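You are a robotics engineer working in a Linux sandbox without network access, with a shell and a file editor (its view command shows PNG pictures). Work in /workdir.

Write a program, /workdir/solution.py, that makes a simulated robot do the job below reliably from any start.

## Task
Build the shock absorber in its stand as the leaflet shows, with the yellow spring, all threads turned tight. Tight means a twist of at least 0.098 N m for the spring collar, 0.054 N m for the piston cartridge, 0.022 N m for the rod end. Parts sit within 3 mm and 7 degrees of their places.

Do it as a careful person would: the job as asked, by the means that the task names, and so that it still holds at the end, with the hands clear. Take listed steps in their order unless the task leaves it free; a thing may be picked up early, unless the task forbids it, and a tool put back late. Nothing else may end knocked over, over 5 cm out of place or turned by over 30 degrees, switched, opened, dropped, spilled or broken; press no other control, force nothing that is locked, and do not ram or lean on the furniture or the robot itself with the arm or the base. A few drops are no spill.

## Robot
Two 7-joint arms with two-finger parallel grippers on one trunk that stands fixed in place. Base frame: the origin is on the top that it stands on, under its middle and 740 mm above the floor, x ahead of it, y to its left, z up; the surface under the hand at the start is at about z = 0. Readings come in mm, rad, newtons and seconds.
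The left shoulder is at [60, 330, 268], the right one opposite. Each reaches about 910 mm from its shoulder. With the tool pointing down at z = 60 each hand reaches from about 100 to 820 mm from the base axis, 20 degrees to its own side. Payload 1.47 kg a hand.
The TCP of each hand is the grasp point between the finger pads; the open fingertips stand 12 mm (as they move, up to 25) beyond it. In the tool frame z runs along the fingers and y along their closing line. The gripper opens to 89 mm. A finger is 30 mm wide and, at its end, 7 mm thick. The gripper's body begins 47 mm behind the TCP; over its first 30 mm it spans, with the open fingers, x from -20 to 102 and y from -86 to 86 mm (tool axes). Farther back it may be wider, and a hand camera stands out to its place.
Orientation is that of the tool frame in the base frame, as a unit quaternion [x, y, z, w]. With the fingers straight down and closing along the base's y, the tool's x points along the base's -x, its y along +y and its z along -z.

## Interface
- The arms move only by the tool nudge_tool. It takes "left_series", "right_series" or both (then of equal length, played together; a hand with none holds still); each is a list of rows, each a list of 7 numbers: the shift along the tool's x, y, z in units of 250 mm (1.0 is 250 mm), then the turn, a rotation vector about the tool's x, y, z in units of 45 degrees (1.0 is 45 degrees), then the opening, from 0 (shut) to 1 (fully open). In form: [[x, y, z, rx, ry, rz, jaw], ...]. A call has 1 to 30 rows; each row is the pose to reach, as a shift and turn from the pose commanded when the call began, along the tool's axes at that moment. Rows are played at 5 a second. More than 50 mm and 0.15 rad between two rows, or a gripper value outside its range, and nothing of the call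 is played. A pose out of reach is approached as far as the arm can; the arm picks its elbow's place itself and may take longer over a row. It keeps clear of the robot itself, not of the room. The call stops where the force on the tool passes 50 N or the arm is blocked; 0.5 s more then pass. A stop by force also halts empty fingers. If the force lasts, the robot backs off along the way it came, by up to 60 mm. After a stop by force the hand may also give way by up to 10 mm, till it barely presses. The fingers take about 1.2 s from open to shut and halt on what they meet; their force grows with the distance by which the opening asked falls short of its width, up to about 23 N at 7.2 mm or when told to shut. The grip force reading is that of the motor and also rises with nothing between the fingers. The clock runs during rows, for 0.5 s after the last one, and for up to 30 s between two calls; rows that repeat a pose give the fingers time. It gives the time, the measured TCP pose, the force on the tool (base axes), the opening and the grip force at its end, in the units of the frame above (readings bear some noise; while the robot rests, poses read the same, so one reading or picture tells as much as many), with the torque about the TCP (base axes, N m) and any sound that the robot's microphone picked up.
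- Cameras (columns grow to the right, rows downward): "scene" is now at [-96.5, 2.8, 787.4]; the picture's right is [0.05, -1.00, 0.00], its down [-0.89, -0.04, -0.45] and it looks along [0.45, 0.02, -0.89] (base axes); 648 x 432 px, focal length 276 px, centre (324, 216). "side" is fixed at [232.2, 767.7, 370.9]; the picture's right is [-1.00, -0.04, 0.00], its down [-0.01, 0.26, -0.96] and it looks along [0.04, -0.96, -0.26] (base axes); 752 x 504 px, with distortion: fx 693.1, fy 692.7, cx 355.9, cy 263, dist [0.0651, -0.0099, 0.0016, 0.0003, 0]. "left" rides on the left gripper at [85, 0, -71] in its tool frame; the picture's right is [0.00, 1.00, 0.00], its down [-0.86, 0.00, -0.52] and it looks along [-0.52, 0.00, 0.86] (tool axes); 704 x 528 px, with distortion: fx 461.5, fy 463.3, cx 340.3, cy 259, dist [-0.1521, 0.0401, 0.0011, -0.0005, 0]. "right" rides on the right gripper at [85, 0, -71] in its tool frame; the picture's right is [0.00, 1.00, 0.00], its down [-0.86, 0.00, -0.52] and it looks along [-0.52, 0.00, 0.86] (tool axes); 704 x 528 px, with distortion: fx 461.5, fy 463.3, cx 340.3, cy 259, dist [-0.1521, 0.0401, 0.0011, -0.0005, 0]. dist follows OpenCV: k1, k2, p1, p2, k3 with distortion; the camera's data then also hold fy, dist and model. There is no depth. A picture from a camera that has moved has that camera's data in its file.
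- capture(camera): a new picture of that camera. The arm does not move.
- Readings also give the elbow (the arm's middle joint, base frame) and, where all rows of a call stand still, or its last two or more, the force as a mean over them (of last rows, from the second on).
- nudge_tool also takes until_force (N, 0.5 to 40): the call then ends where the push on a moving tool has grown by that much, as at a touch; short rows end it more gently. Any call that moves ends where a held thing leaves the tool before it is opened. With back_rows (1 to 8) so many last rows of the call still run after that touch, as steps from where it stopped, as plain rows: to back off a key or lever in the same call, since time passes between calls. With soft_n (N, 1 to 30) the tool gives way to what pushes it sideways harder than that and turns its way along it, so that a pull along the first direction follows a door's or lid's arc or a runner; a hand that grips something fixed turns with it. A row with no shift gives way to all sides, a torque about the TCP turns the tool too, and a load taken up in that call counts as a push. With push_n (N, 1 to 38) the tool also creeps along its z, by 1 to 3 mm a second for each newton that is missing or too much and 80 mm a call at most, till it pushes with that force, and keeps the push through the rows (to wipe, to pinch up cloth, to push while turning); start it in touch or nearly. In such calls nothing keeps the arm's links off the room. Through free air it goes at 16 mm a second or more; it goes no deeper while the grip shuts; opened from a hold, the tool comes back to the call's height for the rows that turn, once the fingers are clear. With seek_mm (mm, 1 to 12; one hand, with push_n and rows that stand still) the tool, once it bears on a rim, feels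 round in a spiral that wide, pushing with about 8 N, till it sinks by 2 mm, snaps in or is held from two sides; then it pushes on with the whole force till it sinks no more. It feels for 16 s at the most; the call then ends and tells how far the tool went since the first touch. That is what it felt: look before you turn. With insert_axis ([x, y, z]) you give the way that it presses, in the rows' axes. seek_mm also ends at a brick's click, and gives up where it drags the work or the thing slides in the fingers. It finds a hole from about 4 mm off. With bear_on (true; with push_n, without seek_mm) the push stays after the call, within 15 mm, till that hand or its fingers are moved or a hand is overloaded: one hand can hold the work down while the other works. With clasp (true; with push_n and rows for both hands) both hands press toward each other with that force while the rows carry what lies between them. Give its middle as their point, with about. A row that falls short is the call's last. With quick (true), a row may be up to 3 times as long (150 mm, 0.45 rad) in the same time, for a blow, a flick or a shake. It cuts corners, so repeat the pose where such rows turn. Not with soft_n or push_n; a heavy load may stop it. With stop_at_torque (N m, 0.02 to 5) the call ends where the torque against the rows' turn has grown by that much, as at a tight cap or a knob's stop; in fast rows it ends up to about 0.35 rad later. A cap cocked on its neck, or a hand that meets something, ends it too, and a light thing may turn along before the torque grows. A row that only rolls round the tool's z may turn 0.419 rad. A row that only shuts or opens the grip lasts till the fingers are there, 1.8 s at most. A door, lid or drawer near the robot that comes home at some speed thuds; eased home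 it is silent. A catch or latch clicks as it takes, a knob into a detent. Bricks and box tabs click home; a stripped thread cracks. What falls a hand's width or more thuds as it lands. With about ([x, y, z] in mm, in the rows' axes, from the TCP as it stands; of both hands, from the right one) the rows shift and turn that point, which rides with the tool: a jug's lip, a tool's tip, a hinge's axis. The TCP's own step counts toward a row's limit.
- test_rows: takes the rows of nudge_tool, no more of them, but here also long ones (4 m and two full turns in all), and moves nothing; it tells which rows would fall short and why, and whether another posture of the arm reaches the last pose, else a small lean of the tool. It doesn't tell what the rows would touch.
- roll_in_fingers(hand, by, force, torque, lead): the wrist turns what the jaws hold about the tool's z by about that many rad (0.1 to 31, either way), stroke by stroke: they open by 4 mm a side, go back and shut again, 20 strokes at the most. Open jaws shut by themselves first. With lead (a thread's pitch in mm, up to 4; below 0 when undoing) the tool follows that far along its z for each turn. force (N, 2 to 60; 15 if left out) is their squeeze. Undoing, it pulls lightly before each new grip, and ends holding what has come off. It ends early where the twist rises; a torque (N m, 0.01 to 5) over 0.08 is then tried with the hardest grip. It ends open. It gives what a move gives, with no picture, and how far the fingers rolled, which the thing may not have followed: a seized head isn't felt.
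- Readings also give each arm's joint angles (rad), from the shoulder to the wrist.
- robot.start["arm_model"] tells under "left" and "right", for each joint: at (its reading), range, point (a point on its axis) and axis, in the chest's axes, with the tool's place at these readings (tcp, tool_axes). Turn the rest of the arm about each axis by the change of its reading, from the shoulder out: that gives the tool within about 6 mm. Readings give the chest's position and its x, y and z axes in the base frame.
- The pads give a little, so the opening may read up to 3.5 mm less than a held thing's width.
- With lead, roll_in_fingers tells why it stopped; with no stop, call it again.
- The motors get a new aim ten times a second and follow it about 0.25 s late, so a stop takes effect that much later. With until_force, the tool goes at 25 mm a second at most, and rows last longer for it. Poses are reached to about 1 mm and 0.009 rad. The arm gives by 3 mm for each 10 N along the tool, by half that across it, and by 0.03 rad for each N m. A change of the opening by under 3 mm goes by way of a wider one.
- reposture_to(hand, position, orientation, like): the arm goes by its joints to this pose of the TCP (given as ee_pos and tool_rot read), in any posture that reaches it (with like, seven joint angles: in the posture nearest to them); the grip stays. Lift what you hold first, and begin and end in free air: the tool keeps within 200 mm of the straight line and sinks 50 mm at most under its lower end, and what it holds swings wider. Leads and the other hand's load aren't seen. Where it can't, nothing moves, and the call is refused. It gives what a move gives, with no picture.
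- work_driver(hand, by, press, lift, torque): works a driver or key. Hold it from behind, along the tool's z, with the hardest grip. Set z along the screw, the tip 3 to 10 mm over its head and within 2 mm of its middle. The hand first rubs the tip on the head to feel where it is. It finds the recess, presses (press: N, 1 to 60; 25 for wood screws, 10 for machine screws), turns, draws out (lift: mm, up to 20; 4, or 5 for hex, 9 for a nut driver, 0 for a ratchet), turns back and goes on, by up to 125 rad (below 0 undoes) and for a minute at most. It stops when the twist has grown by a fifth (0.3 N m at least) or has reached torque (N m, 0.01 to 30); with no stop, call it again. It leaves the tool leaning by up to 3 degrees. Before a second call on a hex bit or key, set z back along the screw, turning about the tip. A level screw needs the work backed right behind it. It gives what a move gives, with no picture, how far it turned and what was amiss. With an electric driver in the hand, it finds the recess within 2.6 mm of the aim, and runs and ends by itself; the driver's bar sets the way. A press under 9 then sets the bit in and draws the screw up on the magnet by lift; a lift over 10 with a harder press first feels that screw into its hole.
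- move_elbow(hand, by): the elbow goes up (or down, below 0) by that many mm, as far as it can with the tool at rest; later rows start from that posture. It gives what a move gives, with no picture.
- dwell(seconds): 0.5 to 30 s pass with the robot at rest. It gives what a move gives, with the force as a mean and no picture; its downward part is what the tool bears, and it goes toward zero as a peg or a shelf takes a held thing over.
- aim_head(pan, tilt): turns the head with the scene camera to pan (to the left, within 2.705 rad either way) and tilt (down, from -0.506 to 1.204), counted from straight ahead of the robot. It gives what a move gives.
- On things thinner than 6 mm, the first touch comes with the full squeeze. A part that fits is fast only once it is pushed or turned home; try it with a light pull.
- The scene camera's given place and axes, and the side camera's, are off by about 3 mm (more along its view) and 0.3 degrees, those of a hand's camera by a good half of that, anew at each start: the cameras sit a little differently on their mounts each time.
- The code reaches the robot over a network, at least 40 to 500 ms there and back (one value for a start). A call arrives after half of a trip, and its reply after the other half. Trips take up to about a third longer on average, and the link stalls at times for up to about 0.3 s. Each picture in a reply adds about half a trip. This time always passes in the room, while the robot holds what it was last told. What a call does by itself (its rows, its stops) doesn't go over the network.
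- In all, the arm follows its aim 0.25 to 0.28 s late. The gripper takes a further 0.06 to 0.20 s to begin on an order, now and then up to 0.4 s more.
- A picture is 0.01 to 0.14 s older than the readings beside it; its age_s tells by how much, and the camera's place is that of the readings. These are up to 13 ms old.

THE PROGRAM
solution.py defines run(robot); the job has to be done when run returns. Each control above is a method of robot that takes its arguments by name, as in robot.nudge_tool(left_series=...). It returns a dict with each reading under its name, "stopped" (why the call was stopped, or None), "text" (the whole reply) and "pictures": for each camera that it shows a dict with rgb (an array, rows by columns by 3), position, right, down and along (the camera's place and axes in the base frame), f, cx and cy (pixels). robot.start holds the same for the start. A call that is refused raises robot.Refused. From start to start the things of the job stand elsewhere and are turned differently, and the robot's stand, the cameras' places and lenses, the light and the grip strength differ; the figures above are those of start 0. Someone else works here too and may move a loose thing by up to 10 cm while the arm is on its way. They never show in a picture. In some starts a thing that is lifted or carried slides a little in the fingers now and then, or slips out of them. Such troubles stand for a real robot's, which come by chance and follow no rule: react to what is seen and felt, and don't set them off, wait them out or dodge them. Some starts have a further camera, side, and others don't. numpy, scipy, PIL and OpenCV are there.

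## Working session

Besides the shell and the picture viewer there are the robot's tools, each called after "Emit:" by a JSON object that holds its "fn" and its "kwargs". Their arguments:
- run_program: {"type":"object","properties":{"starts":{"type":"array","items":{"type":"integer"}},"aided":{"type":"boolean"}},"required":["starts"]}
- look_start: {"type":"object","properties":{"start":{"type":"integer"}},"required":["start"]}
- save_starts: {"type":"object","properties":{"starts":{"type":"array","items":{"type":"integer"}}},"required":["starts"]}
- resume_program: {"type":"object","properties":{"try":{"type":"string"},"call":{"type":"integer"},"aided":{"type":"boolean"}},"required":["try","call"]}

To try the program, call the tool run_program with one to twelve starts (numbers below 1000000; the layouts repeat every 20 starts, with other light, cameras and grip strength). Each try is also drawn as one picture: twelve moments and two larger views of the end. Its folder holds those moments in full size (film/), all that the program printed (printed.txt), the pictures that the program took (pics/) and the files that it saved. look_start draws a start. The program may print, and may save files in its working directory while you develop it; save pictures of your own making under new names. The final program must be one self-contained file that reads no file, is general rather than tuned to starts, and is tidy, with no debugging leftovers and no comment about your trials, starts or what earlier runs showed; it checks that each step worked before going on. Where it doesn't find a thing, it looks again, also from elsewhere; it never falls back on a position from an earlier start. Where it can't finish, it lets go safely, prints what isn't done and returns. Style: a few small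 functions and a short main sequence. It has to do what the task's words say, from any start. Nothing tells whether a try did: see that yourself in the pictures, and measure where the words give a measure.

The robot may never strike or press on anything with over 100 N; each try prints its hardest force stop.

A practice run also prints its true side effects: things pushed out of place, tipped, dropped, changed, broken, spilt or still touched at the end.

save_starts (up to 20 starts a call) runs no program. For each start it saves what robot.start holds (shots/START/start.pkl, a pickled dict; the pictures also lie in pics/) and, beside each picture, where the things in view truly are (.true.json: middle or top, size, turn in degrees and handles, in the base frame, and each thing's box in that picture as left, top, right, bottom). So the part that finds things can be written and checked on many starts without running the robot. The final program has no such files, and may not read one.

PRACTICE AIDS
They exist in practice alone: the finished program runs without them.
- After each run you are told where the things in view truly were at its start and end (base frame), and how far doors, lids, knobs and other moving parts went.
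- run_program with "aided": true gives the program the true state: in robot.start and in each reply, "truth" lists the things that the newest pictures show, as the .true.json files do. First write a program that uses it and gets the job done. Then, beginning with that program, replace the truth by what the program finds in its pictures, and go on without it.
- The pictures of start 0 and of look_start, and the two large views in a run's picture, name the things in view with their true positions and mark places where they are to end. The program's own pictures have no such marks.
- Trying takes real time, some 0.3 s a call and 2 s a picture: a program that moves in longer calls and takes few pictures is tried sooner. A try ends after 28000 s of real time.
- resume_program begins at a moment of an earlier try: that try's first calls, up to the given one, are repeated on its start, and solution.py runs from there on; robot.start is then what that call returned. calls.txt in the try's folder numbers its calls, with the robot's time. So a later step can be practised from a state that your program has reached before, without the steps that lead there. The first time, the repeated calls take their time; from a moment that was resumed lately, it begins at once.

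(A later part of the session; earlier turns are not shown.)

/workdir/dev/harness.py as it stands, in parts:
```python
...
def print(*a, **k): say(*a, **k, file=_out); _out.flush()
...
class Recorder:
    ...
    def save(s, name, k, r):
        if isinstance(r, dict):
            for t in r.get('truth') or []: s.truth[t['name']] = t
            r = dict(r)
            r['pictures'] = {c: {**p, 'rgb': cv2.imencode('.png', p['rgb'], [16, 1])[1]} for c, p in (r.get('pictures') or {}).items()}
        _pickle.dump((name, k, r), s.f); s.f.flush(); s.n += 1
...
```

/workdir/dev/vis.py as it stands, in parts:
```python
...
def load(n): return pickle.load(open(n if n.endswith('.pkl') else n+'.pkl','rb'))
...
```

```bash
cd /workdir && cat src/h_build.py src/i_main.py
```

```text
# ---------------------------------------------------------------- building a part in

PIVOT = shift(0, 0, 20)
SLOT_PLAY = 3.0


def measure_axis(cell, views):
    """Finds how the shock absorber, which rocks a little in its stand, leans."""
    firm = [part for part in cell.built if not isinstance(part, Spring)]
    if firm:
        shape = Shape([piece._replace(frame=part.place @ piece.frame) for part in firm for piece in part.pieces])
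        others, pivot = cell.fixtures() + cell.things(but=firm), cell.stand @ PIVOT
        trials = [fit(shape, pivot @ turn("x", tilt) @ inv(PIVOT), views, pivot, [0.6, 0.6, 0.3, 1.5, 1.5, 0], others) for tilt in (-3.5, 0, 3.5)]
        cell.axis, share = max(trials, key=lambda trial: trial[1])
        print("axis", [round(t[1], 2) for t in trials], (inv(cell.stand) @ cell.axis @ [0, 0, 20, 1])[:3], (inv(cell.stand) @ cell.axis @ [0, 0, cell.mouth, 1])[:3])  # DEV
        for part in cell.built:
            part.pose = cell.axis @ part.place


def over_stand(cell, arm):
    """Carries the part to just above the stand; gives the turn about the stand's axis at which it is held there."""
    part, grasp = arm.load, inv(arm.hold)
    low = cell.stand @ shift(0, 0, cell.lowest(part, grasp, arm.width))
    wished = turn("z", -15 * arm.sign)[:3, 0]
    options = []
    for degrees in ANY_SPIN if cell.built else (0, 180):
        spin, askew = turn("z", degrees), not part.round and degrees % 180 > 0
        options.append((angle(-(low @ spin @ grasp)[:3, 0], wished) / 60 + 10 * askew, spin))
    solids = cell.fixtures() + cell.things(but=[part, *cell.built])
    spin, = cheapest(options, lambda spin: effort(arm, low @ spin @ grasp, arm.width, solids), "no way to the stand")
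    cell.tried.append((arm, low @ spin @ grasp))
    overhang = max(0, -apply(grasp, gripper_points(round(arm.width)))[:, 2].min())
    arm.go(cell.axis @ shift(0, 0, cell.mouth + overhang + 12) @ spin @ grasp)
    arm.slide(arm.aim)
    return spin


def line_up(cell, arm):
    """Measures the held part and the shock absorber below it with both hands' cameras."""
    part, observer = arm.load, cell.other(arm)
    foot = apply(part.pose, part.cloud[part.cloud[:, 2] < 12][::2])
    below = apply(cell.axis, grid([0], [0], part.pose[2, 3] - np.arange(12, 42, 3)))
    observer.grip(FULL_OPENING)
    views = cell.watch(observer, np.vstack([foot, below]), (20, 35), [part, *cell.built], [cell.capture(arm)])
    observer.park()
    measure_hold(arm, views)
    measure_axis(cell, views)


def enter(cell, arm, spin):
    """Lowers the held part gently over the top of the shock absorber; gives the height of its foot if it went on."""
    def tool(foot):
        return cell.axis @ shift(0, 0, foot) @ spin @ inv(arm.hold)

    def height():
        return (inv(cell.axis) @ part.pose)[2, 3]

    part = arm.load
    above, inside = part.gate + 2.5, max(part.gate - 6, part.seat + part.play - 1)
    arm.slide(tool(height()), step=3, until_force=3)
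    if arm.slide(tool(above), step=3, until_force=3):
        for _ in range(3):
            arm.settle(tool(above))
            state(arm, 'above'); print((inv(cell.axis) @ part.pose)[:3, 3])  # DEV
            arm.slide(shift((inside - above) * cell.axis[:3, 2]) @ arm.aim, step=1, until_force=3)
            state(arm, 'entered'); print((inv(cell.axis) @ part.pose)[:3, 3])  # DEV
            if height() < inside + 2.3:
                return height()
            arm.slide(tool(above), step=3)
    arm.slide(shift(12 * cell.axis[:3, 2]) @ arm.aim)
    return None


def put(cell, arm):
    """Threads the held part onto the shock absorber."""
    part, spin = arm.load, over_stand(cell, arm)
    for _ in range(5):
        line_up(cell, arm)
        part.height = enter(cell, arm, spin)
        if part.height is not None:
            part.spin = spin_of(spin)
            return
    raise Trouble(f"the {part.name} does not go on")


def set_upright(cell, arm, offset=np.eye(4)):
    """Brings the shock absorber upright by the part on it that the hand holds."""
    tool = cell.stand @ offset @ arm.load.place @ inv(arm.hold)
    arm.slide(tool, step=2, until_force=5)
    arm.settle(tool)
    cell.axis = cell.stand
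    state(arm, 'upright')  # DEV


def press_home(cell, arm):
    """Lowers the held part on the shock absorber till it bears on something, or the hand can go no lower."""
    part = arm.load
    lowest = cell.lowest(part, inv(arm.hold), arm.width)
    for height, step, force in [(lowest + 3, 2.5, 4), (lowest - 3, 0.7, 3)]:
        if height < part.height:
            arm.slide(shift(0, 0, height - part.height) @ arm.aim, step=step, until_force=force)
            part.height = part.pose[2, 3]
        state(arm, 'low'); print((inv(cell.stand) @ part.pose)[:3, 3], lowest)  # DEV


def screw(cell, arm):
    """Turns the held part down its thread, till the twist has twice risen well beyond what it needs."""
    part, arm.load = arm.load, None
    stops = []
    while len(stops) < 6 and not part.tight:
        stop = cell.call("roll_in_fingers", hand=arm.side, by=31.0, force=15, torque=2 * part.torque + 0.01, lead=1.0)["stopped"]
        state(arm, 'rolled'); print(brief(cell.reply))  # DEV
        arm.aim, arm.opening = arm.pose, float(arm.read("grip_width"))
        if stop and "twist" not in stop:
            raise Trouble(f"turning the {part.name} ended: {stop}")
        stops.append(bool(stop))
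        part.tight = sum(stops[-2:]) == 2
        arm.settle(shift(*cell.stand[:2, 3], part.seat + 0.5 + arm.hold[2, 3]) @ DOWN, 0.8)


def inspect(cell, part):
    """Looks whether the part is on the shock absorber, and how high."""
    part.height, part.pose = None, cell.axis @ shift(0, 0, part.height or part.gate)
    views = close_views(cell, apply(cell.axis @ shift(0, 0, part.seat), part.cloud), (20, 35), but=[part, *cell.built])
    part.pose = None
    measure_axis(cell, views)
    others, finds = cell.fixtures() + cell.things(), []
    for height, spin in grid(np.arange(part.seat, part.gate + 4, 6), [0] if part.round or not cell.built else [0, 45, 90, 135]):
        pose = cell.axis @ shift(0, 0, height) @ turn("z", spin)
        slack = [0.7, 0.7, 2, 1, 1, 15 * (not part.round)] if cell.built else [0.6, 0.6, 2, 3, 2, 0]
        finds.append(fit(part, pose, views, pose, slack, others))
    pose, share = max(finds, key=lambda find: find[1])
    place = inv(cell.axis) @ pose
    print("inspect", part.name, len(views), [(round(s, 2), round((inv(cell.axis) @ p)[2, 3], 1)) for p, s in sorted(finds, key=lambda f: -f[1])[:4]], place[:3, 3], true(cell, part))  # DEV
    if share > 0.35:
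        part.pose, part.height, part.spin = pose, place[2, 3], spin_of(place)
    if part.done:
        part.height = part.seat
    else:
        part.tight = False


def advance(cell, part, attempt):
    """Brings the part onto the shock absorber, or takes hold of it there, and gets it as far home as that hold allows."""
    if part.height is None:
        locate(cell, part, enough=min(0.95 + 0.1 * attempt, 1.25))
        arm = pick(cell, part, may_draw=attempt > 1)
        put(cell, arm)
    else:
        arm, grasp = approach(cell, part)
        close_on(arm, part, grasp)
        if part is cell.parts[0]:
            arm.slide(LIFT @ arm.aim, step=8)
            part.height = None
            put(cell, arm)
    set_upright(cell, arm)
    press_home(cell, arm)
    if part.torque and in_line(inv(arm.hold), 1.2) and part.height < part.seat + part.play + 1.5:
        screw(cell, arm)
    let_go(arm)


def build_in(cell, part):
    """Works on the part till it is seen to be home."""
    cell.tried.clear()
    for attempt in range(12):
        print("=====", part.name, cell.robot.n - 1, cell.reply["clock"])  # DEV
        try:
            advance(cell, part, attempt)
        except Trouble as trouble:
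            print(f"Trying again: {trouble}.")
            clear_hands(cell)
        if part.height is not None or part.pose is None:
            inspect(cell, part)
        if part.done:
            return
    raise Trouble(f"the {part.name} could not be built in")


def straighten(cell):
    """Tightening turns and tips the shock absorber within its play in the stand; this sets it straight again.

    It rolls on its eye and stays up only where that bears on an end of the slot, so it is set a trifle to one side.
    """
    def tipped():
        return (inv(cell.stand) @ top.pose)[1, 3]

    top, twisted = cell.parts[-1], SLOT_PLAY
    for _ in range(12):
        side = -np.copysign(1, tipped())
        print("===== straighten", cell.robot.n - 1, cell.reply["clock"], top.spin, side)  # DEV
        cell.tried.clear()
        try:
            arm, grasp = approach(cell, top)
            close_on(arm, top, grasp)
            top.spin, twisted = top.spin + twisted, 0
            set_upright(cell, arm, shift(0, 2.3 * side, 0.4) @ turn("x", 0.4 * side))
            let_go(arm)
        except Trouble as trouble:
            print(f"Trying again: {trouble}.")
            clear_hands(cell)
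        inspect(cell, top)
        if not top.done:
            build_in(cell, top)
        if abs(tipped()) < 2:
            return
    raise Trouble("the shock absorber does not stay upright")


# ---------------------------------------------------------------- the job

def run(robot):
    cell = Cell(robot)
    try:
        find_parts(cell, get_ready(cell))
        for part in cell.parts:
            build_in(cell, part)
        straighten(cell)
        print("The shock absorber is built.")
    except Trouble as trouble:
        missing = [f"building in the {part.name}" for part in cell.parts if not part.done]
        print(f"Stopped: {trouble}. Not done: {', '.join([*missing, 'setting it straight'])}.")
    finally:
        clear_hands(cell)
```

```bash
cd /workdir && cat src/g_handle.py
```

```text
# ---------------------------------------------------------------- taking hold of a part

CLEAR = 14.0
LIFT = shift(0, 0, 60)
HAND_OVER_COST = 5.0
SET_DOWN_COST = 10.0


def cheapest(options, further_cost, failure):
    """Of the options (cost, *details), the details that cost least once further_cost(*details) is added."""
    best, least = None, np.inf
    for cost, *details in sorted(options, key=lambda option: option[0]):
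        if cost + 0.25 >= least:
            break
        cost += further_cost(*details)
        if cost < least:
            best, least = details, cost
    if best is None:
        raise NoWay(failure)
    return best


def lean(tool):
    """By how many degrees the fingers point away from straight down."""
    return np.degrees(np.arctan2(np.hypot(tool[0, 2], tool[1, 2]), -tool[2, 2]))


@lru_cache(None)
def swept_points(width):
    """Points of the hand, open and shut around that width, and on its way in."""
    wide, shut = gripper_points(round(width + CLEAR)), gripper_points(round(width))
    return np.vstack([wide, shut[shut[:, 2] > 10], wide[::3] - [0, 0, 20], wide[1::3] - [0, 0, 40], wide[2::3] - [0, 0, 60]])


def effort(arm, tool, width, solids):
    """How hard it is for the arm to bring its hand in to that pose: more where that was tried, infinite where it can't."""
    points, solids = apply(tool, swept_points(width)), solids + arm.cell.other(arm).housing_at_rest
    if points[:, 2].min() < 0.5:
        return np.inf
    near = [solid for solid in solids + arm.cell.shoulders if solid(tool[:3, 3]) < 250]
    if any(solid(points).min() < 0.5 for solid in near):
        return np.inf
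    before, strain = arm.postures(tool @ BACK)
    joints, reached = arm.refine(np.array([tool, LIFT @ tool]), np.tile(before, (2, 1)), ease=0, rounds=10)
    strain = max(strain[0], arm.strain(joints)[0][0])
    if strain > 2.5 or not reached.all() or gap(solids, *arm.links(np.vstack([joints, before]))).min() < 18:
        return np.inf
    tried = sum(0.7 * (np.linalg.norm((tool - old)[:3, :3]) < 0.9) + 0.3 * (by is arm)
                for by, old in arm.cell.tried if np.linalg.norm((tool - old)[:3, 3]) < 25)
    return strain + max(0, 1.5 - gap(near, points)) / 2 + max(0, 6 - gap(near, points + 6 * UP)) / 2 + tried


def putting_cost(cell, part, grasp):
    """How awkward it is to build the part in with that grasp; infinite where it can't be done."""
    if lean(grasp.tool) > (61 if part.round and grasp.tool[2, 0] >= 0 else 31):
        return np.inf
    height = cell.lowest(part, grasp.tool, grasp.width)
    short = height > part.seat + part.play
    return np.inf if short and height > cell.mouth - 8 else lean(grasp.tool) / 20 + short


def in_line(tool, slack=1e-3):
    """Whether a hand at that pose in a part's frame holds it from above, along its axis."""
    return lean(tool) < 2.5 * slack and np.hypot(*(tool @ shift(0, 0, 14))[:2, 3]) < slack


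def second_grasps(cell, part, first, width):
    """The options (cost, grasp) for a hand that takes the part over along its axis from a hand at the pose first."""
    giver = [box(first, *corners) for corners in gripper_boxes(width) + gripper_boxes(width + CLEAR)[:6]]
    options = []
    for ways in part.grasps:
        if in_line(ways[0].tool) and np.isfinite(putting_cost(cell, part, ways[0])):
            for grasp in ways[::max(1, len(ways) // 8)]:
                room = gap(giver, apply(grasp.tool, swept_points(grasp.width)))
                options += [(grasp.cost + max(0, 8 - room) / 3, grasp)] * int(room > 1.2)
    return options


def plan_grasp(cell, part):
    """The arm and the grasp with which to take the part; of a part with like ends, also which is to be its foot."""
    @lru_cache(None)
    def sequel(kind):
        grasp = part.grasps[kind][0]
        direct = putting_cost(cell, part, grasp) if loose else 0.0
        if np.isfinite(direct):
            return direct
        return min([SET_DOWN_COST] + [HAND_OVER_COST + cost for cost, _ in second_grasps(cell, part, grasp.tool, grasp.width)])

    def least_sequel(grasp):
        return min(lean(grasp.tool) / 20, HAND_OVER_COST)

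    def further_cost(arm, pose, kind, grasp):
        cost = effort(arm, pose @ grasp.tool, grasp.width, solids)
        return cost if np.isinf(cost) else cost + sequel(kind) - least_sequel(grasp)

    loose, solids = part.height is None, cell.fixtures() + cell.things(but=[part])
    flipped = part.pose @ shift(0, 0, part.length + part.pieces[0].low) @ DOWN
    options = []
    for pose in [part.pose] + [flipped] * (loose and len(part.pieces) == 1):
        for kind, ways in enumerate(part.grasps):
            for grasp in ways if loose or in_line(ways[0].tool) else []:
                tool = pose @ grasp.tool
                if lean(tool) < 66:
                    cost = grasp.cost + lean(tool) / 20 + least_sequel(grasp)
                    options += [(cost - arm.sign * tool[1, 3] / 600, arm, pose, kind, grasp) for arm in cell.arms]
    arm, part.pose, _, grasp = cheapest(options, further_cost, f"no way to take the {part.name}")
    return arm, grasp


def close_on(arm, part, grasp):
    """Slides the open hand over the part and shuts it."""
    tool = part.pose @ grasp.tool
    entry = tool @ shift(0, 0, -min(45, 29 - apply(inv(tool), apply(part.pose, part.cloud))[:, 2].min()))
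    arm.slide(entry, until_force=6)
    arm.settle(entry, 0.8)
    arm.slide(tool, step=4, until_force=5)
    if np.linalg.norm((arm.pose - tool)[:3, 3]) > 3:
        raise Trouble(f"the hand met something on its way to the {part.name}")
    arm.settle(tool)
    hold = inv(grasp.tool)
    hold[[0, 2], 3] = (inv(arm.pose) @ part.pose)[[0, 2], 3]
    if abs(arm.grip(0) - grasp.width) > 2:
        raise Trouble(f"the fingers did not close on the {part.name}")
    arm.load, arm.hold, arm.width = part, hold, grasp.width


def let_go(arm):
    """Opens the fingers and draws them back."""
    arm.load = None
    arm.grip(arm.read("grip_width") + CLEAR)
    arm.slide(arm.aim @ BACK, until_force=10)


def approach(cell, part):
    """Brings an open hand to just short of the part; gives the arm and its grasp."""
    arm, grasp = plan_grasp(cell, part)
    cell.tried.append((arm, part.pose @ grasp.tool))
    cell.other(arm).park()
    arm.grip(grasp.width + CLEAR)
    arm.go(part.pose @ grasp.tool @ BACK)
    arm.slide(arm.aim)
    print("approach", part.name, arm.side, 'pitch', round(lean(grasp.tool)), 'lean', round(lean(arm.aim)), 'in tool', inv(grasp.tool)[:3, 3], grasp.width, round(grasp.cost, 2))  # DEV
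    return arm, grasp


def draw_out(cell, part):
    """Draws a part that lies too close to something to be taken out into the open, with shut fingers on top of it."""
    def further_cost(arm, tool, way):
        cost = effort(arm, tool, -CLEAR, solids)
        return cost if np.isinf(cost) else cost + max(effort(arm, shift(share * way) @ tool, -CLEAR, solids) for share in (0.5, 1))

    solids, cloud = cell.fixtures() + cell.things(but=[part]), apply(part.pose, part.cloud)
    around, top = solids[1:] + cell.shoulders, shift(cloud.mean(0)[:2], cloud[:, 2].max() + 1)
    options = []
    for way in [50 * turn("z", bearing)[:3, 0] for bearing in ANY_SPIN]:
        before, after = gap(around, (top[:3, 3] + 25 * UP + [0 * way, way])[:, None])
        if after > before + 5 and gap(around, cloud + 2 * UP + np.linspace(0.1, 1, 6)[:, None, None] * way).min() > 0:
            for swung, pitch in grid(ANY_SPIN, range(-30, 61, 15)):
                tool = top @ turn("zy", swung, pitch) @ DOWN @ shift(15 * np.sign(pitch), 0, -fingertip(0))
                options += [(abs(pitch) / 60 - after / 10, arm, tool, way) for arm in cell.arms]
    arm, tool, way = cheapest(options, further_cost, f"no way to get at the {part.name}")
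    cell.tried.append((arm, tool))
    cell.other(arm).park()
    arm.grip(0)
    arm.go(tool @ BACK)
    if arm.slide(shift(2 * UP) @ tool, step=4, until_force=4):
        arm.slide(shift(-9 * UP) @ tool, step=1, until_force=2)
        state(arm, 'touched')  # DEV
        arm.slide(shift(way) @ arm.aim, step=3, push_n=3, insert_axis=(-arm.aim[2, :3]).tolist())
        state(arm, 'drawn')  # DEV
        part.pose = shift(way) @ part.pose
    arm.slide(shift(20 * UP) @ arm.aim, until_force=6)


def pick(cell, part, may_draw):
    """Picks the loose part up, after a last look that it has not been moved; gives the arm that holds it."""
    try:
        arm, grasp = approach(cell, part)
    except NoWay:
        if may_draw:
            draw_out(cell, part)
        raise
    views, others = [cell.capture(arm)], cell.fixtures() + cell.things(but=[part])
    pose, share = fit(part, part.pose, views, shift(part.pose[:3, 3]), [1.5, 1.5, 0, 0, 0, 0], others)
    print("last look", round(share, 2), round(contrast(part, pose[None], views, others)[0], 2), (pose - part.pose)[:3, 3])  # DEV
    if share + contrast(part, pose[None], views, others)[0] < 0.55 or np.linalg.norm((pose - part.pose)[:3, 3]) > 3:
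        raise Trouble(f"the {part.name} is no longer where it was")
    close_on(arm, part, grasp)
    state(arm, 'closed')  # DEV
    arm.slide(LIFT @ arm.aim, step=8)
    return arm if np.isfinite(putting_cost(cell, part, grasp)) else hand_over(cell, arm)


def set_down(cell, arm):
    """Puts the held part down on a free spot of the board."""
    arm.slide(shift(0, 0, 50) @ arm.aim, until_force=10)
    tool = turn("z", -15 * arm.sign) @ DOWN
    depth = max(apply(arm.hold, arm.load.cloud)[:, 2].max(), fingertip(arm.width))
    spots = apply(cell.board, grid([-60, -30, 0, 30, 60], arm.sign * np.arange(60, 220, 20), [BOARD_TOP]))
    spot = spots[gap(cell.solids(arm), spots[:, None] + 45 * UP).argmax()]
    arm.go(shift(spot + (depth + 45) * UP) @ tool)
    arm.slide(shift(spot + (depth - 10) * UP) @ tool, step=2, until_force=3)
    let_go(arm)


def clear_hands(cell):
    """Frees both hands safely, wherever they are, and takes them to their places of rest."""
    for arm in sorted(cell.arms, key=lambda arm: arm.load is not None):
        for escape in [(0, 0, 0), -60 * arm.aim[:3, 2], (0, 0, 60), (0, 60 * arm.sign, 0)]:
            with suppress(Trouble):
                arm.slide(shift(escape) @ arm.aim, until_force=5)
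                if arm.load:
                    set_down(cell, arm)
                if arm.opening < FULL_OPENING:
                    let_go(arm)
                arm.park()
                break


def measure_hold(arm, views):
    """Finds how the part really sits in the fingers; it may have tipped or slid in them."""
    def moved(change, doubt):
        rough, _ = fit(part, frame @ change @ inv(frame) @ part.pose, views, frame, slack * [3, 1, 3, 1, 3, 1], others)
        pose, share = fit(part, rough, views, frame, slack, others)
        return share - doubt, pose

    part, frame = arm.load, arm.pose @ shift(0, 0, 12)
    others = arm.cell.fixtures() + arm.cell.things(but=[part])
    slack = np.array([1.5, 0.5, 1.5, 0.7 if part.round else 2, 2, 4 * (not part.round)])
    finds = [fit(part, part.pose, views, frame, slack, others)[::-1]] + [moved(turn("y", pitch), 0.05) for pitch in (-12, 0, 12)]
    if best_of(finds)[0] < 0.25:
        finds += [moved(shift(0, 0, way), 0.12) for way in range(-32, 41, 8)]
    share, pose = best_of(finds)
    print("hold", part.name, len(views), [round(t[0], 2) for t in finds], (inv(arm.pose) @ pose @ inv(arm.hold))[:3, 3], Rotation.from_matrix((inv(arm.pose) @ pose @ inv(arm.hold))[:3, :3]).as_rotvec(degrees=True))  # DEV
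    if share < 0.2:
        raise Trouble(f"the {part.name} does not sit in the fingers as it should")
    part.pose = part.spun(pose, views, others, favour=0.1)
    arm.hold = inv(arm.pose) @ part.pose


def hand_over(cell, giver):
    """Passes the part to the other hand, which takes it along its axis; gives that arm."""
    part, taker = giver.load, cell.other(giver)
    first = inv(giver.hold)
    options = []
    for cost, grasp in second_grasps(cell, part, first, giver.width):
        level = inv(along(first[:3, 3], grasp.tool[:3, 2] - first[:3, 2]))
        for spin in range(0, 360, 30):
            pose = shift(350, 0, 260) @ turn("xz", -90 * giver.sign, spin) @ level
            options.append((cost + (lean(pose @ first) + lean(pose @ grasp.tool)) / 60, pose, grasp))

    def further_cost(pose, grasp):
        return effort(giver, pose @ first, giver.width, cell.fixtures()) + effort(taker, pose @ grasp.tool, grasp.width, cell.fixtures())

    pose, grasp = cheapest(options, further_cost, f"no way to hand the {part.name} over")
    giver.go(pose @ first)
    taker.grip(FULL_OPENING)
    measure_hold(giver, cell.watch(taker, apply(part.pose, part.cloud), (30, 55, 80), given=[cell.capture(giver)]))
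    taker.grip(grasp.width + CLEAR)
    taker.go(part.pose @ grasp.tool @ BACK)
    close_on(taker, part, grasp)
    let_go(giver)
    giver.park()
    return taker
```

View /workdir/runs/038_start151/film.png

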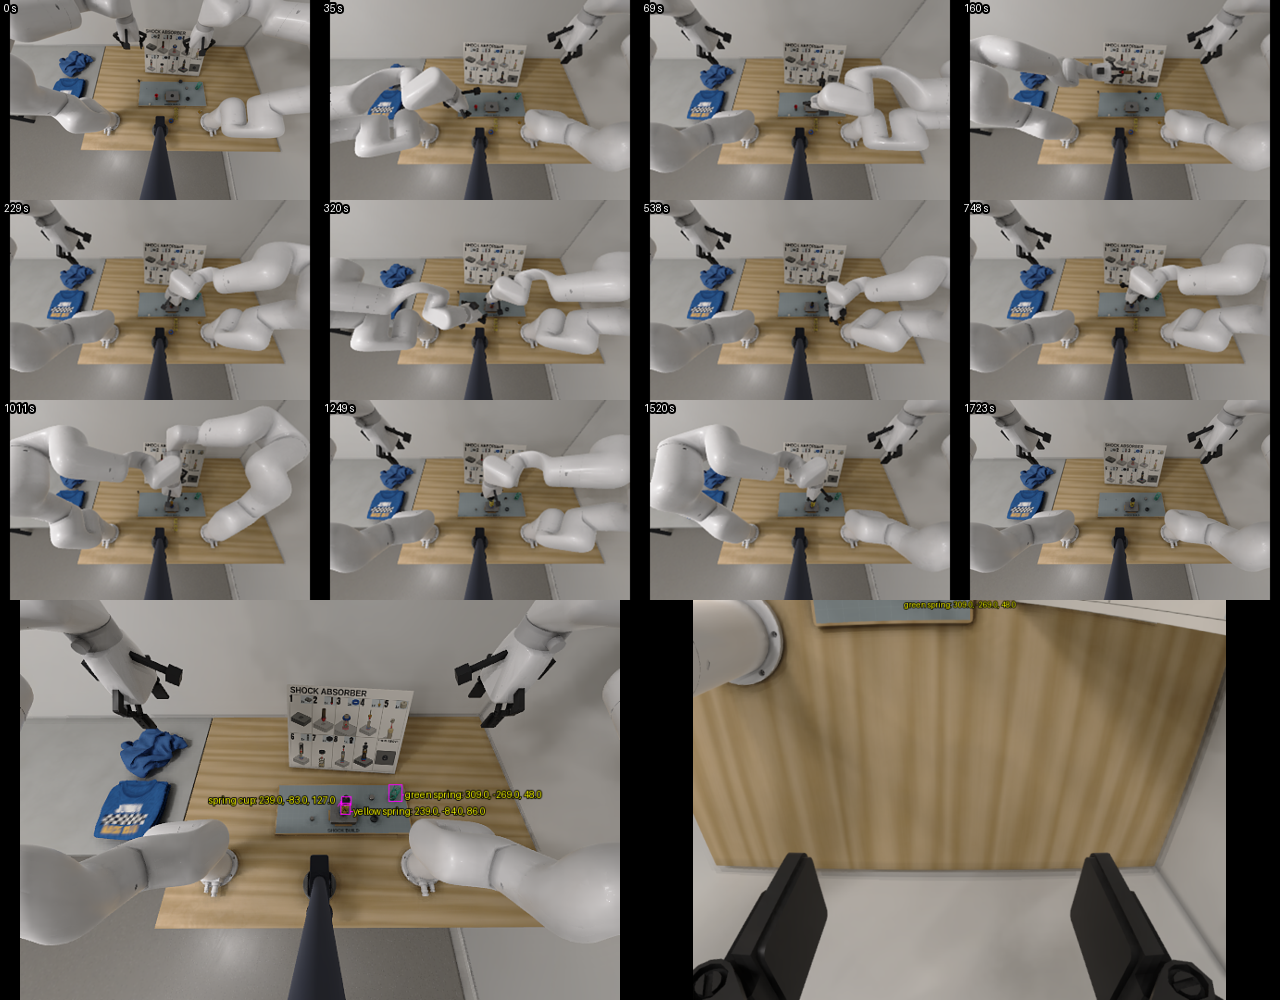

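```bash
cd /workdir && cat runs/038_start151/printed.txt; grep -nE 'roll_in' runs/038_start151/calls.txt; ls runs/038_start151/pics | wc -l; ls runs/038_start151/pics | grep png | tr '\n' ' '
```

```text
Trying again: the hand met something on its way to the piston cartridge.
Trying again: the hand met something on its way to the piston cartridge.
Trying again: the hand met something on its way to the piston cartridge.
The shock absorber is built.
206:206 453.2 s roll_in_fingers
208:208 467.0 s roll_in_fingers
346:346 819.4 s roll_in_fingers
347:347 831.6 s roll_in_fingers
651:651 1439.6 s roll_in_fingers
656:656 1520.3 s roll_in_fingers
658:658 1532.8 s roll_in_fingers
276
000_left.png 000_right.png 000_scene.png 000_side.png 007_scene.png 010_left.png 014_left.png 017_left.png 021_left.png 026_left.png 029_left.png 033_left.png 037_left.png 040_left.png 045_right.png 049_right.png 053_right.png 056_right.png 061_right.png 065_right.png 069_right.png 072_right.png 076_right.png 082_left.png 086_left.png 091_left.png 096_left.png 106_left.png 109_right.png 113_right.png 129_right.png 133_left.png 137_left.png 152_right.png 156_right.png 159_right.png 164_right.png 170_right.png 176_right.png 181_right.png 195_right.png 198_left.png 204_left.png 219_right.png 222_right.png 225_right.png 250_left.png 253_left.png 257_left.png 261_left.png 265_left.png 270_left.png 275_right.png 287_right.png 290_right.png 293_right.png 298_right.png 309_right.png 312_right.png 316_right.png 321_left.png 333_right.png 336_right.png 339_right.png 344_right.png 353_right.png 356_left.png 359_left.png 373_right.png 376_right.png 379_right.png 400_right.png 403_right.png 406_right.png 410_right.png 413_right.png 417_right.png 422_left.png 433_left.png 436_right.png 440_right.png 454_left.png 458_right.png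 461_right.png 487_left.png 490_right.png 494_right.png 510_left.png 514_right.png 518_right.png 532_left.png 536_left.png 539_left.png 545_left.png 549_left.png 555_left.png 562_right.png 576_right.png 580_left.png 585_left.png 599_right.png 603_right.png 607_right.png 611_right.png 615_right.png 619_right.png 623_right.png 635_right.png 638_left.png 642_left.png 658_right.png 661_right.png 664_right.png 668_right.png 671_right.png 674_right.png 681_left.png 690_left.png 693_right.png 697_right.png 719_left.png 722_left.png 725_left.png 740_right.png 743_right.png 746_right.png 761_right.png 764_right.png 767_right.png 782_right.png 785_right.png 788_right.png 802_right.png 805_right.png 808_right.png 824_right.png 827_right.png 830_right.png 
```

```bash
cd /workdir && sed -n 208,310p runs/038_start151/calls.txt | awk '{printf "%s %s %s; ", $1,$2,$4}'; echo; python - <<'E'
from PIL import Image, ImageDraw
import json
d='runs/038_start151/pics/'
names=['219_right','222_right','225_right','250_left','257_left','270_left','275_right','287_right','290_right','293_right','298_right','309_right','312_right','316_right','321_left','333_right']
W=Image.new('RGB',(4*352,4*264))
for i,n in enumerate(names):
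    im=Image.open(d+n+'.png').convert('RGB').resize((352,264)); ImageDraw.Draw(im).text((4,4),n,fill=(255,255,0)); W.paste(im,((i%4)*352,(i//4)*264))
    j=json.load(open(d+n+'.json')); print(n,{k:j[k] for k in j if k in('position','along','clock','time')})
W.save('/tmp/s151.png')
E
cat runs/038_start151/pics/219_right.json
```

```text
208 467.0 roll_in_fingers; 209 468.4 nudge_tool; 210 471.7 nudge_tool; 211 473.6 nudge_tool; 212 476.2 reposture_to; 213 479.5 reposture_to; 214 480.6 nudge_tool; 215 480.8 capture; 216 482.8 reposture_to; 217 483.9 nudge_tool; 218 484.0 capture; 219 485.3 reposture_to; 220 488.2 reposture_to; 221 489.3 nudge_tool; 222 489.4 capture; 223 491.2 nudge_tool; 224 493.3 reposture_to; 225 494.4 nudge_tool; 226 494.5 capture; 227 497.2 reposture_to; 228 499.9 reposture_to; 229 501.0 nudge_tool; 230 501.2 capture; 231 504.1 reposture_to; 232 510.1 reposture_to; 233 511.1 nudge_tool; 234 511.3 capture; 235 523.6 reposture_to; 236 525.7 nudge_tool; 237 528.5 reposture_to; 238 529.7 nudge_tool; 239 529.8 capture; 240 531.5 nudge_tool; 241 533.9 nudge_tool; 242 535.0 nudge_tool; 243 536.1 nudge_tool; 244 537.6 nudge_tool; 245 540.9 nudge_tool; 246 543.8 reposture_to; 247 545.7 nudge_tool; 248 549.3 reposture_to; 249 550.4 nudge_tool; 250 550.5 capture; 251 552.6 reposture_to; 252 553.7 nudge_tool; 253 553.9 capture; 254 557.0 reposture_to; 255 558.0 nudge_tool; 256 558.2 capture; 257 574.2 nudge_tool; 258 576.6 reposture_to; 259 577.7 nudge_tool; 260 577.9 capture; 261 579.5 nudge_tool; 262 581.8 nudge_tool; 263 582.9 nudge_tool; 264 583.9 nudge_tool; 265 585.4 nudge_tool; 266 588.7 nudge_tool; 267 591.5 reposture_to; 268 593.2 nudge_tool; 269 596.7 reposture_to; 270 597.8 nudge_tool; 271 598.0 capture; 272 600.1 reposture_to; 273 601.2 nudge_tool; 274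 601.5 capture; 275 604.6 reposture_to; 276 605.7 nudge_tool; 277 605.8 capture; 278 622.1 reposture_to; 279 624.0 nudge_tool; 280 628.1 reposture_to; 281 629.1 nudge_tool; 282 629.3 capture; 283 630.9 nudge_tool; 284 632.0 nudge_tool; 285 633.1 nudge_tool; 286 634.5 nudge_tool; 287 637.8 nudge_tool; 288 641.8 reposture_to; 289 642.9 nudge_tool; 290 644.0 nudge_tool; 291 647.5 reposture_to; 292 648.6 nudge_tool; 293 648.7 capture; 294 650.8 reposture_to; 295 651.9 nudge_tool; 296 652.1 capture; 297 655.2 reposture_to; 298 656.3 nudge_tool; 299 656.5 capture; 300 673.7 nudge_tool; 301 675.7 reposture_to; 302 676.7 nudge_tool; 303 676.9 capture; 304 678.5 nudge_tool; 305 683.4 nudge_tool; 306 685.1 nudge_tool; 307 686.0 nudge_tool; 308 688.9 reposture_to; 309 691.4 reposture_to; 310 692.4 nudge_tool; 
219_right {'position': [89.6, -43.2, 151.6], 'along': [0.792, -0.2097, -0.5733]}
222_right {'position': [240.5, 72.2, 151.6], 'along': [0.0007, -0.8198, -0.5726]}
225_right {'position': [412.8, -37.1, 107.5], 'along': [-0.9082, -0.2456, -0.3391]}
250_left {'position': [161.4, -218.6, 150.9], 'along': [0.4094, 0.7132, -0.5691]}
257_left {'position': [365.2, -210.3, 108.2], 'along': [-0.6626, 0.6649, -0.345]}
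270_left {'position': [71.3, -65.7, 163.2], 'along': [0.2135, -0.7927, -0.5712]}
275_right {'position': [239.8, -173.5, 104.9], 'along': [-0.6837, -0.5445, -0.4858]}
287_right {'position': [235.5, -153.7, 129.6], 'along': [-0.5787, -0.5808, -0.5725]}
290_right {'position': [23.0, -86.3, 162.8], 'along': [0.4139, -0.7121, -0.5671]}
293_right {'position': [303.0, -366.1, 163.3], 'along': [-0.7127, 0.4087, -0.5702]}
298_right {'position': [139.5, -115.1, 111.1], 'along': [-0.0783, -0.8718, -0.4835]}
309_right {'position': [235.7, -154.2, 129.6], 'along': [-0.5803, -0.5798, -0.572]}
312_right {'position': [23.3, -87.0, 164.4], 'along': [0.4077, -0.7092, -0.5751]}
316_right {'position': [302.9, -366.6, 164.0], 'along': [-0.7102, 0.4108, -0.5717]}
321_left {'position': [273.4, -277.6, 112.0], 'along': [-0.8728, 0.0767, -0.4821]}
333_right {'position': [235.5, -153.5, 129.6], 'along': [-0.58, -0.5789, -0.5731]}
{"position": [89.6, -43.2, 151.6], "right": [0.2571, 0.9664, 0.0017], "down": [0.5537, -0.1487, 0.8193], "along": [0.792, -0.2097, -0.5733], "f": 461.5, "cx": 340.3, "cy": 259.0, "fy": 463.3, "dist": [-0.1521, 0.0401, 0.0011, -0.0005, 0], "model": "radial", "age_s": 0.018}
```

View /tmp/s151.png

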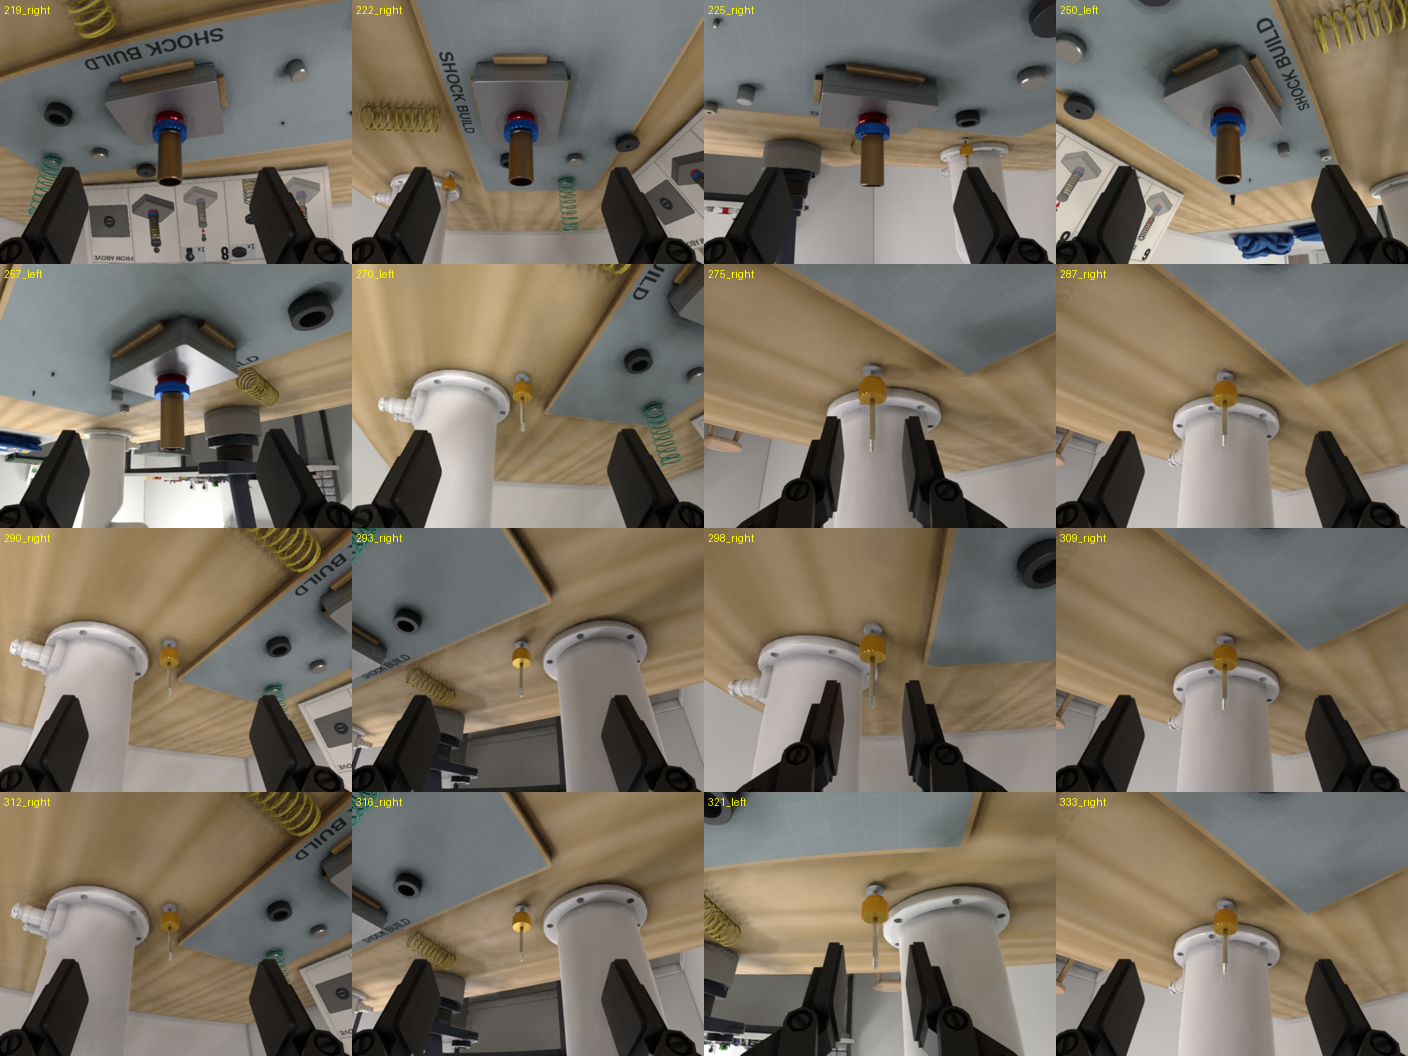

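```bash
cd /workdir && cat src/b_arm.py; ls dev
```

```text
# ---------------------------------------------------------------- the arms

FULL_OPENING = 89.0
BACK = shift(0, 0, -60)
FREE_ROOM = np.array([280.0, 0.0, 290.0])
CAMERA_MOUNT = shift(85.3, 0, -70.7) @ turn("yz", -31.1, 90)


def fingertip(opening):
    """How far the fingertips stand beyond the TCP."""
    return np.interp(opening, [0, 13, 24, 31, 45, 62, 89], [24.2, 25.0, 25.1, 24.7, 23.5, 20.7, 12.0])


def gripper_boxes(opening):
    """The gripper as boxes in the tool frame; the two pads come first."""
    y, z = opening / 2, fingertip(opening)
    finger = [((-15, y, z - 39), (15, y + 7, z)), ((-10, y + 7, z - 39), (10, y + 13, z - 9)),
              ((-15, y - 3, z - 70), (15, y + 21, z - 36)), ((-7, 30, -90), (7, 53 + 0.39 * opening, z - 55))]
    boxes = []
    for (x0, y0, z0), (x1, y1, z1) in finger:
        boxes += [((x0, y0, z0), (x1, y1, z1)), ((x0, -y1, z0), (x1, -y0, z1))]
    return boxes + [((-24, -52, -100), (33, 52, -47)), ((-38, -52, -185), (38, 52, -100)),
                    ((-57, -25, -120), (-24, 25, -80)), ((76, -15, -100), (112, 15, -64)), ((38, -6, -128), (80, 6, -88))]


@lru_cache(None)
def gripper_points(opening):
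    """Points on the edges and faces of the gripper, in the tool frame."""
    points = []
    for index, (low, high) in enumerate(gripper_boxes(opening)):
        step = 6 if index < 4 else 16
        cloud = grid(*[np.linspace(a, b, int(np.ceil((b - a) / step)) + 1) for a, b in zip(low, high)])
        points.append(cloud[(np.isclose(cloud, low) | np.isclose(cloud, high)).any(1)])
    return np.vstack(points)


class Arm:
    """One arm: its readings, its kinematics and its plain moves."""

    def __init__(self, cell, side):
        self.cell, self.side = cell, side
        self.sign = 1 if side == "left" else -1
        model = cell.robot.start["arm_model"][side]
        chest = np.array(cell.reply["chest position"])
        self.zero, self.limits = np.array(model["at"]), np.array(model["range"])
        self.axes, self.pivots = np.array(model["axis"]), np.array(model["point"]) + chest
        self.home = shift(np.array(model["tcp"]) + chest)
        self.home[:3, :3] = np.array(model["tool_axes"]).T
        self.aim = self.pose
        self.opening = min(self.read("grip_width"), FULL_OPENING)
        self.mount, self.mat = CAMERA_MOUNT, None
        self.load = self.hold = self.width = None
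        self.rest = shift(340, self.sign * 380, 400) @ turn("z", self.sign * 90) @ DOWN

    def read(self, name):
        return np.array(self.cell.reply[f"{self.side}_{name}"], float)[()]

    @property
    def pose(self):
        return shift(self.read("ee_pos")) @ swing(Rotation.from_quat(self.read("tool_rot")).as_rotvec())

    @property
    def joints(self):
        return self.read("joint angles")

    def chain(self, joints):
        """For each row of joint angles: the joints' places, their axes and the tool's pose."""
        rot, pos = np.tile(np.eye(3), (len(joints), 1, 1)), np.zeros((len(joints), 3))
        pivots, axes = [], []
        for change, axis, pivot in zip((joints - self.zero).T, self.axes, self.pivots):
            pivots.append(rot @ pivot + pos)
            axes.append(rot @ axis)
            rot = rot @ Rotation.from_rotvec(change[:, None] * axis).as_matrix()
            pos = pivots[-1] - rot @ pivot
        moved = np.tile(np.eye(4), (len(joints), 1, 1))
        moved[:, :3, :3], moved[:, :3, 3] = rot, pos
        return np.stack(pivots, 1), np.stack(axes, 1), moved @ self.home

    def links(self, joints):
        """Balls that cover the links from the upper arm to the wrist: centres and radii."""
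        p, _, _ = self.chain(joints)
        spots = [(1, 2, 0.5, 65), (1, 2, 1, 75), (3, 4, 0, 90), (3, 4, 0.3, 75), (3, 4, 0.55, 55),
                 (3, 4, 0.8, 60), (3, 4, 1, 70), (4, 6, 0.6, 50)]
        return np.stack([p[:, a] + t * (p[:, b] - p[:, a]) for a, b, t, _ in spots], 1), np.array([s[3] for s in spots])

    def housing(self, joints):
        """The solids of the shoulder's housing in that posture; it stands out toward the robot's middle."""
        (pivots,), (axes,), _ = self.chain(joints[None])
        return [ball(pivots[1] + up * (pivots[2] - pivots[1]) - self.sign * inward * axes[1], radius)
                for up, inward, radius in [(0, 55, 68), (0.28, 38, 64)]]

    @cached_property
    def housing_at_rest(self):
        return self.housing(self.postures(self.rest)[0][0])

    def strain(self, joints):
        """How awkward postures are, and the slope of that: elbow out of its plane, joints near their ends."""
        weights = np.array([0, 0, 1.0, 0, 0.05, 0, 0.03])
        over = joints - np.clip(joints, self.limits[:, 0] + 0.3, self.limits[:, 1] - 0.3)
        return (weights * joints ** 2 + 12 * over ** 2).sum(-1), 2 * (weights * joints + 12 * over)

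    def refine(self, poses, joints, ease=0.25, rounds=40):
        """Joint angles near the given ones that reach the poses, and whether they do."""
        for count in range(rounds):
            pivots, axes, tool = self.chain(joints)
            twist = Rotation.from_matrix(poses[:, :3, :3] @ tool[:, :3, :3].transpose(0, 2, 1)).as_rotvec()
            miss = np.hstack([(poses - tool)[:, :3, 3] / 300, twist])
            jac = np.concatenate([np.cross(axes, tool[:, None, :3, 3] - pivots) / 300, axes], 2)
            relax = -np.clip(ease * self.strain(joints)[1], -0.15, 0.15) * (count < rounds - 6)
            rest = miss - np.einsum("nj,njk->nk", relax, jac)
            step = relax + (jac @ np.linalg.solve(jac.transpose(0, 2, 1) @ jac + 2e-3 * np.eye(6), rest[..., None]))[..., 0]
            step /= np.maximum(1, np.abs(step).max(1, keepdims=True) / 0.5)
            joints = np.clip(joints + step, self.limits[:, 0] + 0.03, self.limits[:, 1] - 0.03)
        return joints, np.linalg.norm(miss, axis=1) < 0.004

    def postures(self, poses):
        """The easiest posture for each pose, and its strain (infinite out of reach, or close across the robot's chest)."""
        poses = np.reshape(poses, (-1, 4, 4))
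        wrist = (poses @ [0, 0, -245, 1])[:, :3] - self.pivots[0]
        seeds = np.tile([0, -0.3, 0, 2.3, 0, 1.1, 0], (3, len(poses), 1))
        seeds[:, :, 0] = -self.sign * np.arctan2(wrist[:, 1], wrist[:, 0])
        seeds[:, :, 6] = [[-2], [0], [2]]
        joints, reached = self.refine(np.tile(poses, (3, 1, 1)), seeds.reshape(-1, 7))
        x, y, _ = self.chain(joints)[0][:, 4].T
        reached &= (x > 145) | (self.sign * y > -5)
        strain = np.where(reached, self.strain(joints)[0], np.inf).reshape(3, -1)
        best = strain.argmin(0)
        return joints.reshape(3, -1, 7)[best, np.arange(len(poses))], strain.min(0)

    def slide(self, pose, step=45.0, **options):
        """Moves the tool along a straight line; tells whether it got to the end without a stop."""
        change = inv(self.aim) @ pose
        way, twist = change[:3, 3], Rotation.from_matrix(change[:3, :3]).as_rotvec()
        count = int(np.clip(max(np.linalg.norm(way) / step, np.linalg.norm(twist) / 0.14) + 0.999, 1, 29))
        rows = [[*(way * k / count / 250), *(twist * k / count / (np.pi / 4)), float(self.opening / FULL_OPENING)]
                for k in [*range(1, count + 1), count]]
        reply = self.cell.call("nudge_tool", **{self.side + "_series": np.array(rows).tolist()}, **options)
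        free = not reply["stopped"] and np.linalg.norm((self.pose - pose)[:3, 3]) < 6
        self.aim = pose if free and "push_n" not in options else self.pose
        return free

    def settle(self, pose, within=0.6):
        """Corrects the aim till the measured place, across the tool, is that near to the pose."""
        for _ in range(5):
            miss = (pose - self.pose)[:3, 3]
            deep = miss @ pose[:3, 2]
            if np.linalg.norm(miss - deep * pose[:3, 2]) < within and abs(deep) < 2 * within:
                return
            self.slide(shift(0.6 * miss) @ self.aim, until_force=8)

    def grip(self, opening):
        """Sets the fingers; gives the width that they reach."""
        self.opening = min(opening, FULL_OPENING)
        self.slide(self.aim)
        return float(self.read("grip_width"))

    def solids(self):
        """The room that the arm and its hand take up."""
        centres, radii = self.links(self.joints[None])
        hand = [box(self.pose, *corners) for corners in gripper_boxes(self.opening)]
        return self.housing(self.joints) + list(map(ball, centres[0], radii)) + hand

    def room(self, joints, solids):
        """How far the arm, the hand and its load (or the room to shut in) stay from each solid in these postures."""
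        points = gripper_points(round(self.opening))[::2]
        if self.load:
            points = np.vstack([points, apply(self.hold, self.load.cloud)])
        elif self.opening == FULL_OPENING:
            points = np.vstack([points, grid([-15, 15], range(-40, 41, 8), [13])])
        points, links = carry(self.chain(joints)[2], points), self.links(joints)
        rooms = [np.minimum(gap([solid], points), gap([solid], *links) - 10) for solid in solids]
        return np.array([*rooms, gap(self.cell.shoulders, points)])

    def stations(self, pose, detour):
        """Poses and postures: here, drawn back, raised, at rest; then the same, in reverse order, for the given pose.

        Each detour but number 0 shifts those in between at random, and toward the free room over the middle of the top.
        """
        def chain_from(end, joints):
            rng = np.random.default_rng(detour)
            poses = np.array([end, end @ BACK, shift(0, 0, max(30, 260 - end[2, 3])) @ end])
            if detour:
                poses[1:, :3, 3] += rng.uniform([[0], [0.3]], [[0.4], [1]]) * (FREE_ROOM - poses[1:, :3, 3]) + rng.normal(0, 25, (2, 3))
            eased, reached = self.refine(poses, np.tile(joints, (3, 1)))
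            resting = np.append(rest[:6], joints[6])
            return [(end, joints), *zip(poses[1:][reached[1:]], eased[1:][reached[1:]]), (self.chain(resting[None])[2][0], resting)]

        (rest, goal), strain = self.postures([self.rest, pose])
        if np.isinf(strain[1]):
            raise NoWay(f"the {self.side} arm does not reach there")
        return chain_from(self.pose, self.joints) + chain_from(pose, goal)[::-1]

    def routes(self, pose, detour):
        """The ways to the pose that keep clear of everything, as lists of stations, the widest and shortest first."""
        @lru_cache(None)
        def least_room(a, b):
            count = int(np.abs(joints[b] - joints[a])[:6].max() / 0.04 + abs(joints[b, 6] - joints[a, 6]) / 0.2) + 4
            return self.room(np.linspace(joints[a], joints[b], count), solids).min(1)

        stations, solids = self.stations(pose, detour), self.cell.solids(self)
        joints, last = np.array([posture for _, posture in stations]), len(stations) - 1
        rooms = self.room(joints, solids) - 3
        for margin, count in product((22, 10), range(last)):
            needed = np.clip(rooms, [-np.inf, *[8] * (last - 1), 0], margin)
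            for way in combinations(range(1, last), count):
                if all((least_room(a, b) > needed[:, [a, b]].min(1)).all() for a, b in zip((0, *way), (*way, last))):
                    yield [stations[k] for k in (*way, last)]

    def swing_to(self, pose, joints, splits=3):
        """Goes there by the joints; if the robot refuses, in stages or by a short slide. Tells whether it arrived."""
        try:
            self.cell.call("reposture_to", hand=self.side, position=pose[:3, 3].tolist(), like=joints.tolist(),
                           orientation=Rotation.from_matrix(pose[:3, :3]).as_quat().tolist())
        except NoWay:
            halfway = (self.joints + joints) / 2
            if np.abs(joints - self.joints).max() < 0.5:
                self.slide(pose, until_force=6)
            elif splits and self.swing_to(self.chain(halfway[None])[2][0], halfway, splits - 1):
                return self.swing_to(pose, joints, splits - 1)
        arrived = np.linalg.norm((self.pose - pose)[:3, 3]) < 8 and np.abs(self.pose - pose)[:3, :3].max() < 0.05
        self.aim = pose if arrived else self.pose
        return arrived

    def go(self, pose):
        """Takes the tool to the pose through free air."""
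        for attempt in range(4):
            routes = (route for detour in range(7) for route in self.routes(pose, detour))
            route = next(islice(routes, 2 * attempt, None), None)
            if route is None:
                break
            if all(self.swing_to(*station) for station in route):
                return
        raise NoWay(f"the {self.side} arm found no way to its place")

    def park(self):
        if np.abs(self.aim - self.rest).max() > 0.1:
            self.go(self.rest)
all.py
at.py
base.py
dims.py
fake.py
groups.py
harness.py
layouts.py
m.png
m2.png
mkstate.py
mont.py
prep.py
replay.py
show.py
state.py
sub.py
t1.py
t10.py
t11.py
t2.py
t3.py
t4.py
t5.py
t6.py
t7.py
t8.py
t9.py
t_bad.py
t_bad2.py
t_blk.py
t_chg.py
t_close.py
t_closeall.py
t_corner.py
t_draw.py
t_end.py
t_eye.py
t_find.py
t_gaps.py
t_hold.py
t_hold2.py
t_hold3.py
t_hold4.py
t_mc.py
t_mc2.py
t_moves.py
t_park.py
t_plan.py
t_plan2.py
t_pole.py
t_pole2.py
t_prof.py
t_ref.py
t_ref2.py
t_ref3.py
t_ref4.py
t_ref5.py
t_rod.py
t_rod2.py
t_rod3.py
t_route.py
t_route2.py
t_routes.py
t_sh.py
t_shove.py
t_stop.py
t_why.py
t_why2.py
tk.py
vis.py
x_catch.py
x_corner.py
x_desc.py
x_dims.py
x_full.py
x_gather.py
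x_m1.py
x_m2.py
x_m3.py
x_m4.py
x_m5.py
x_m6.py
x_straight.py
```

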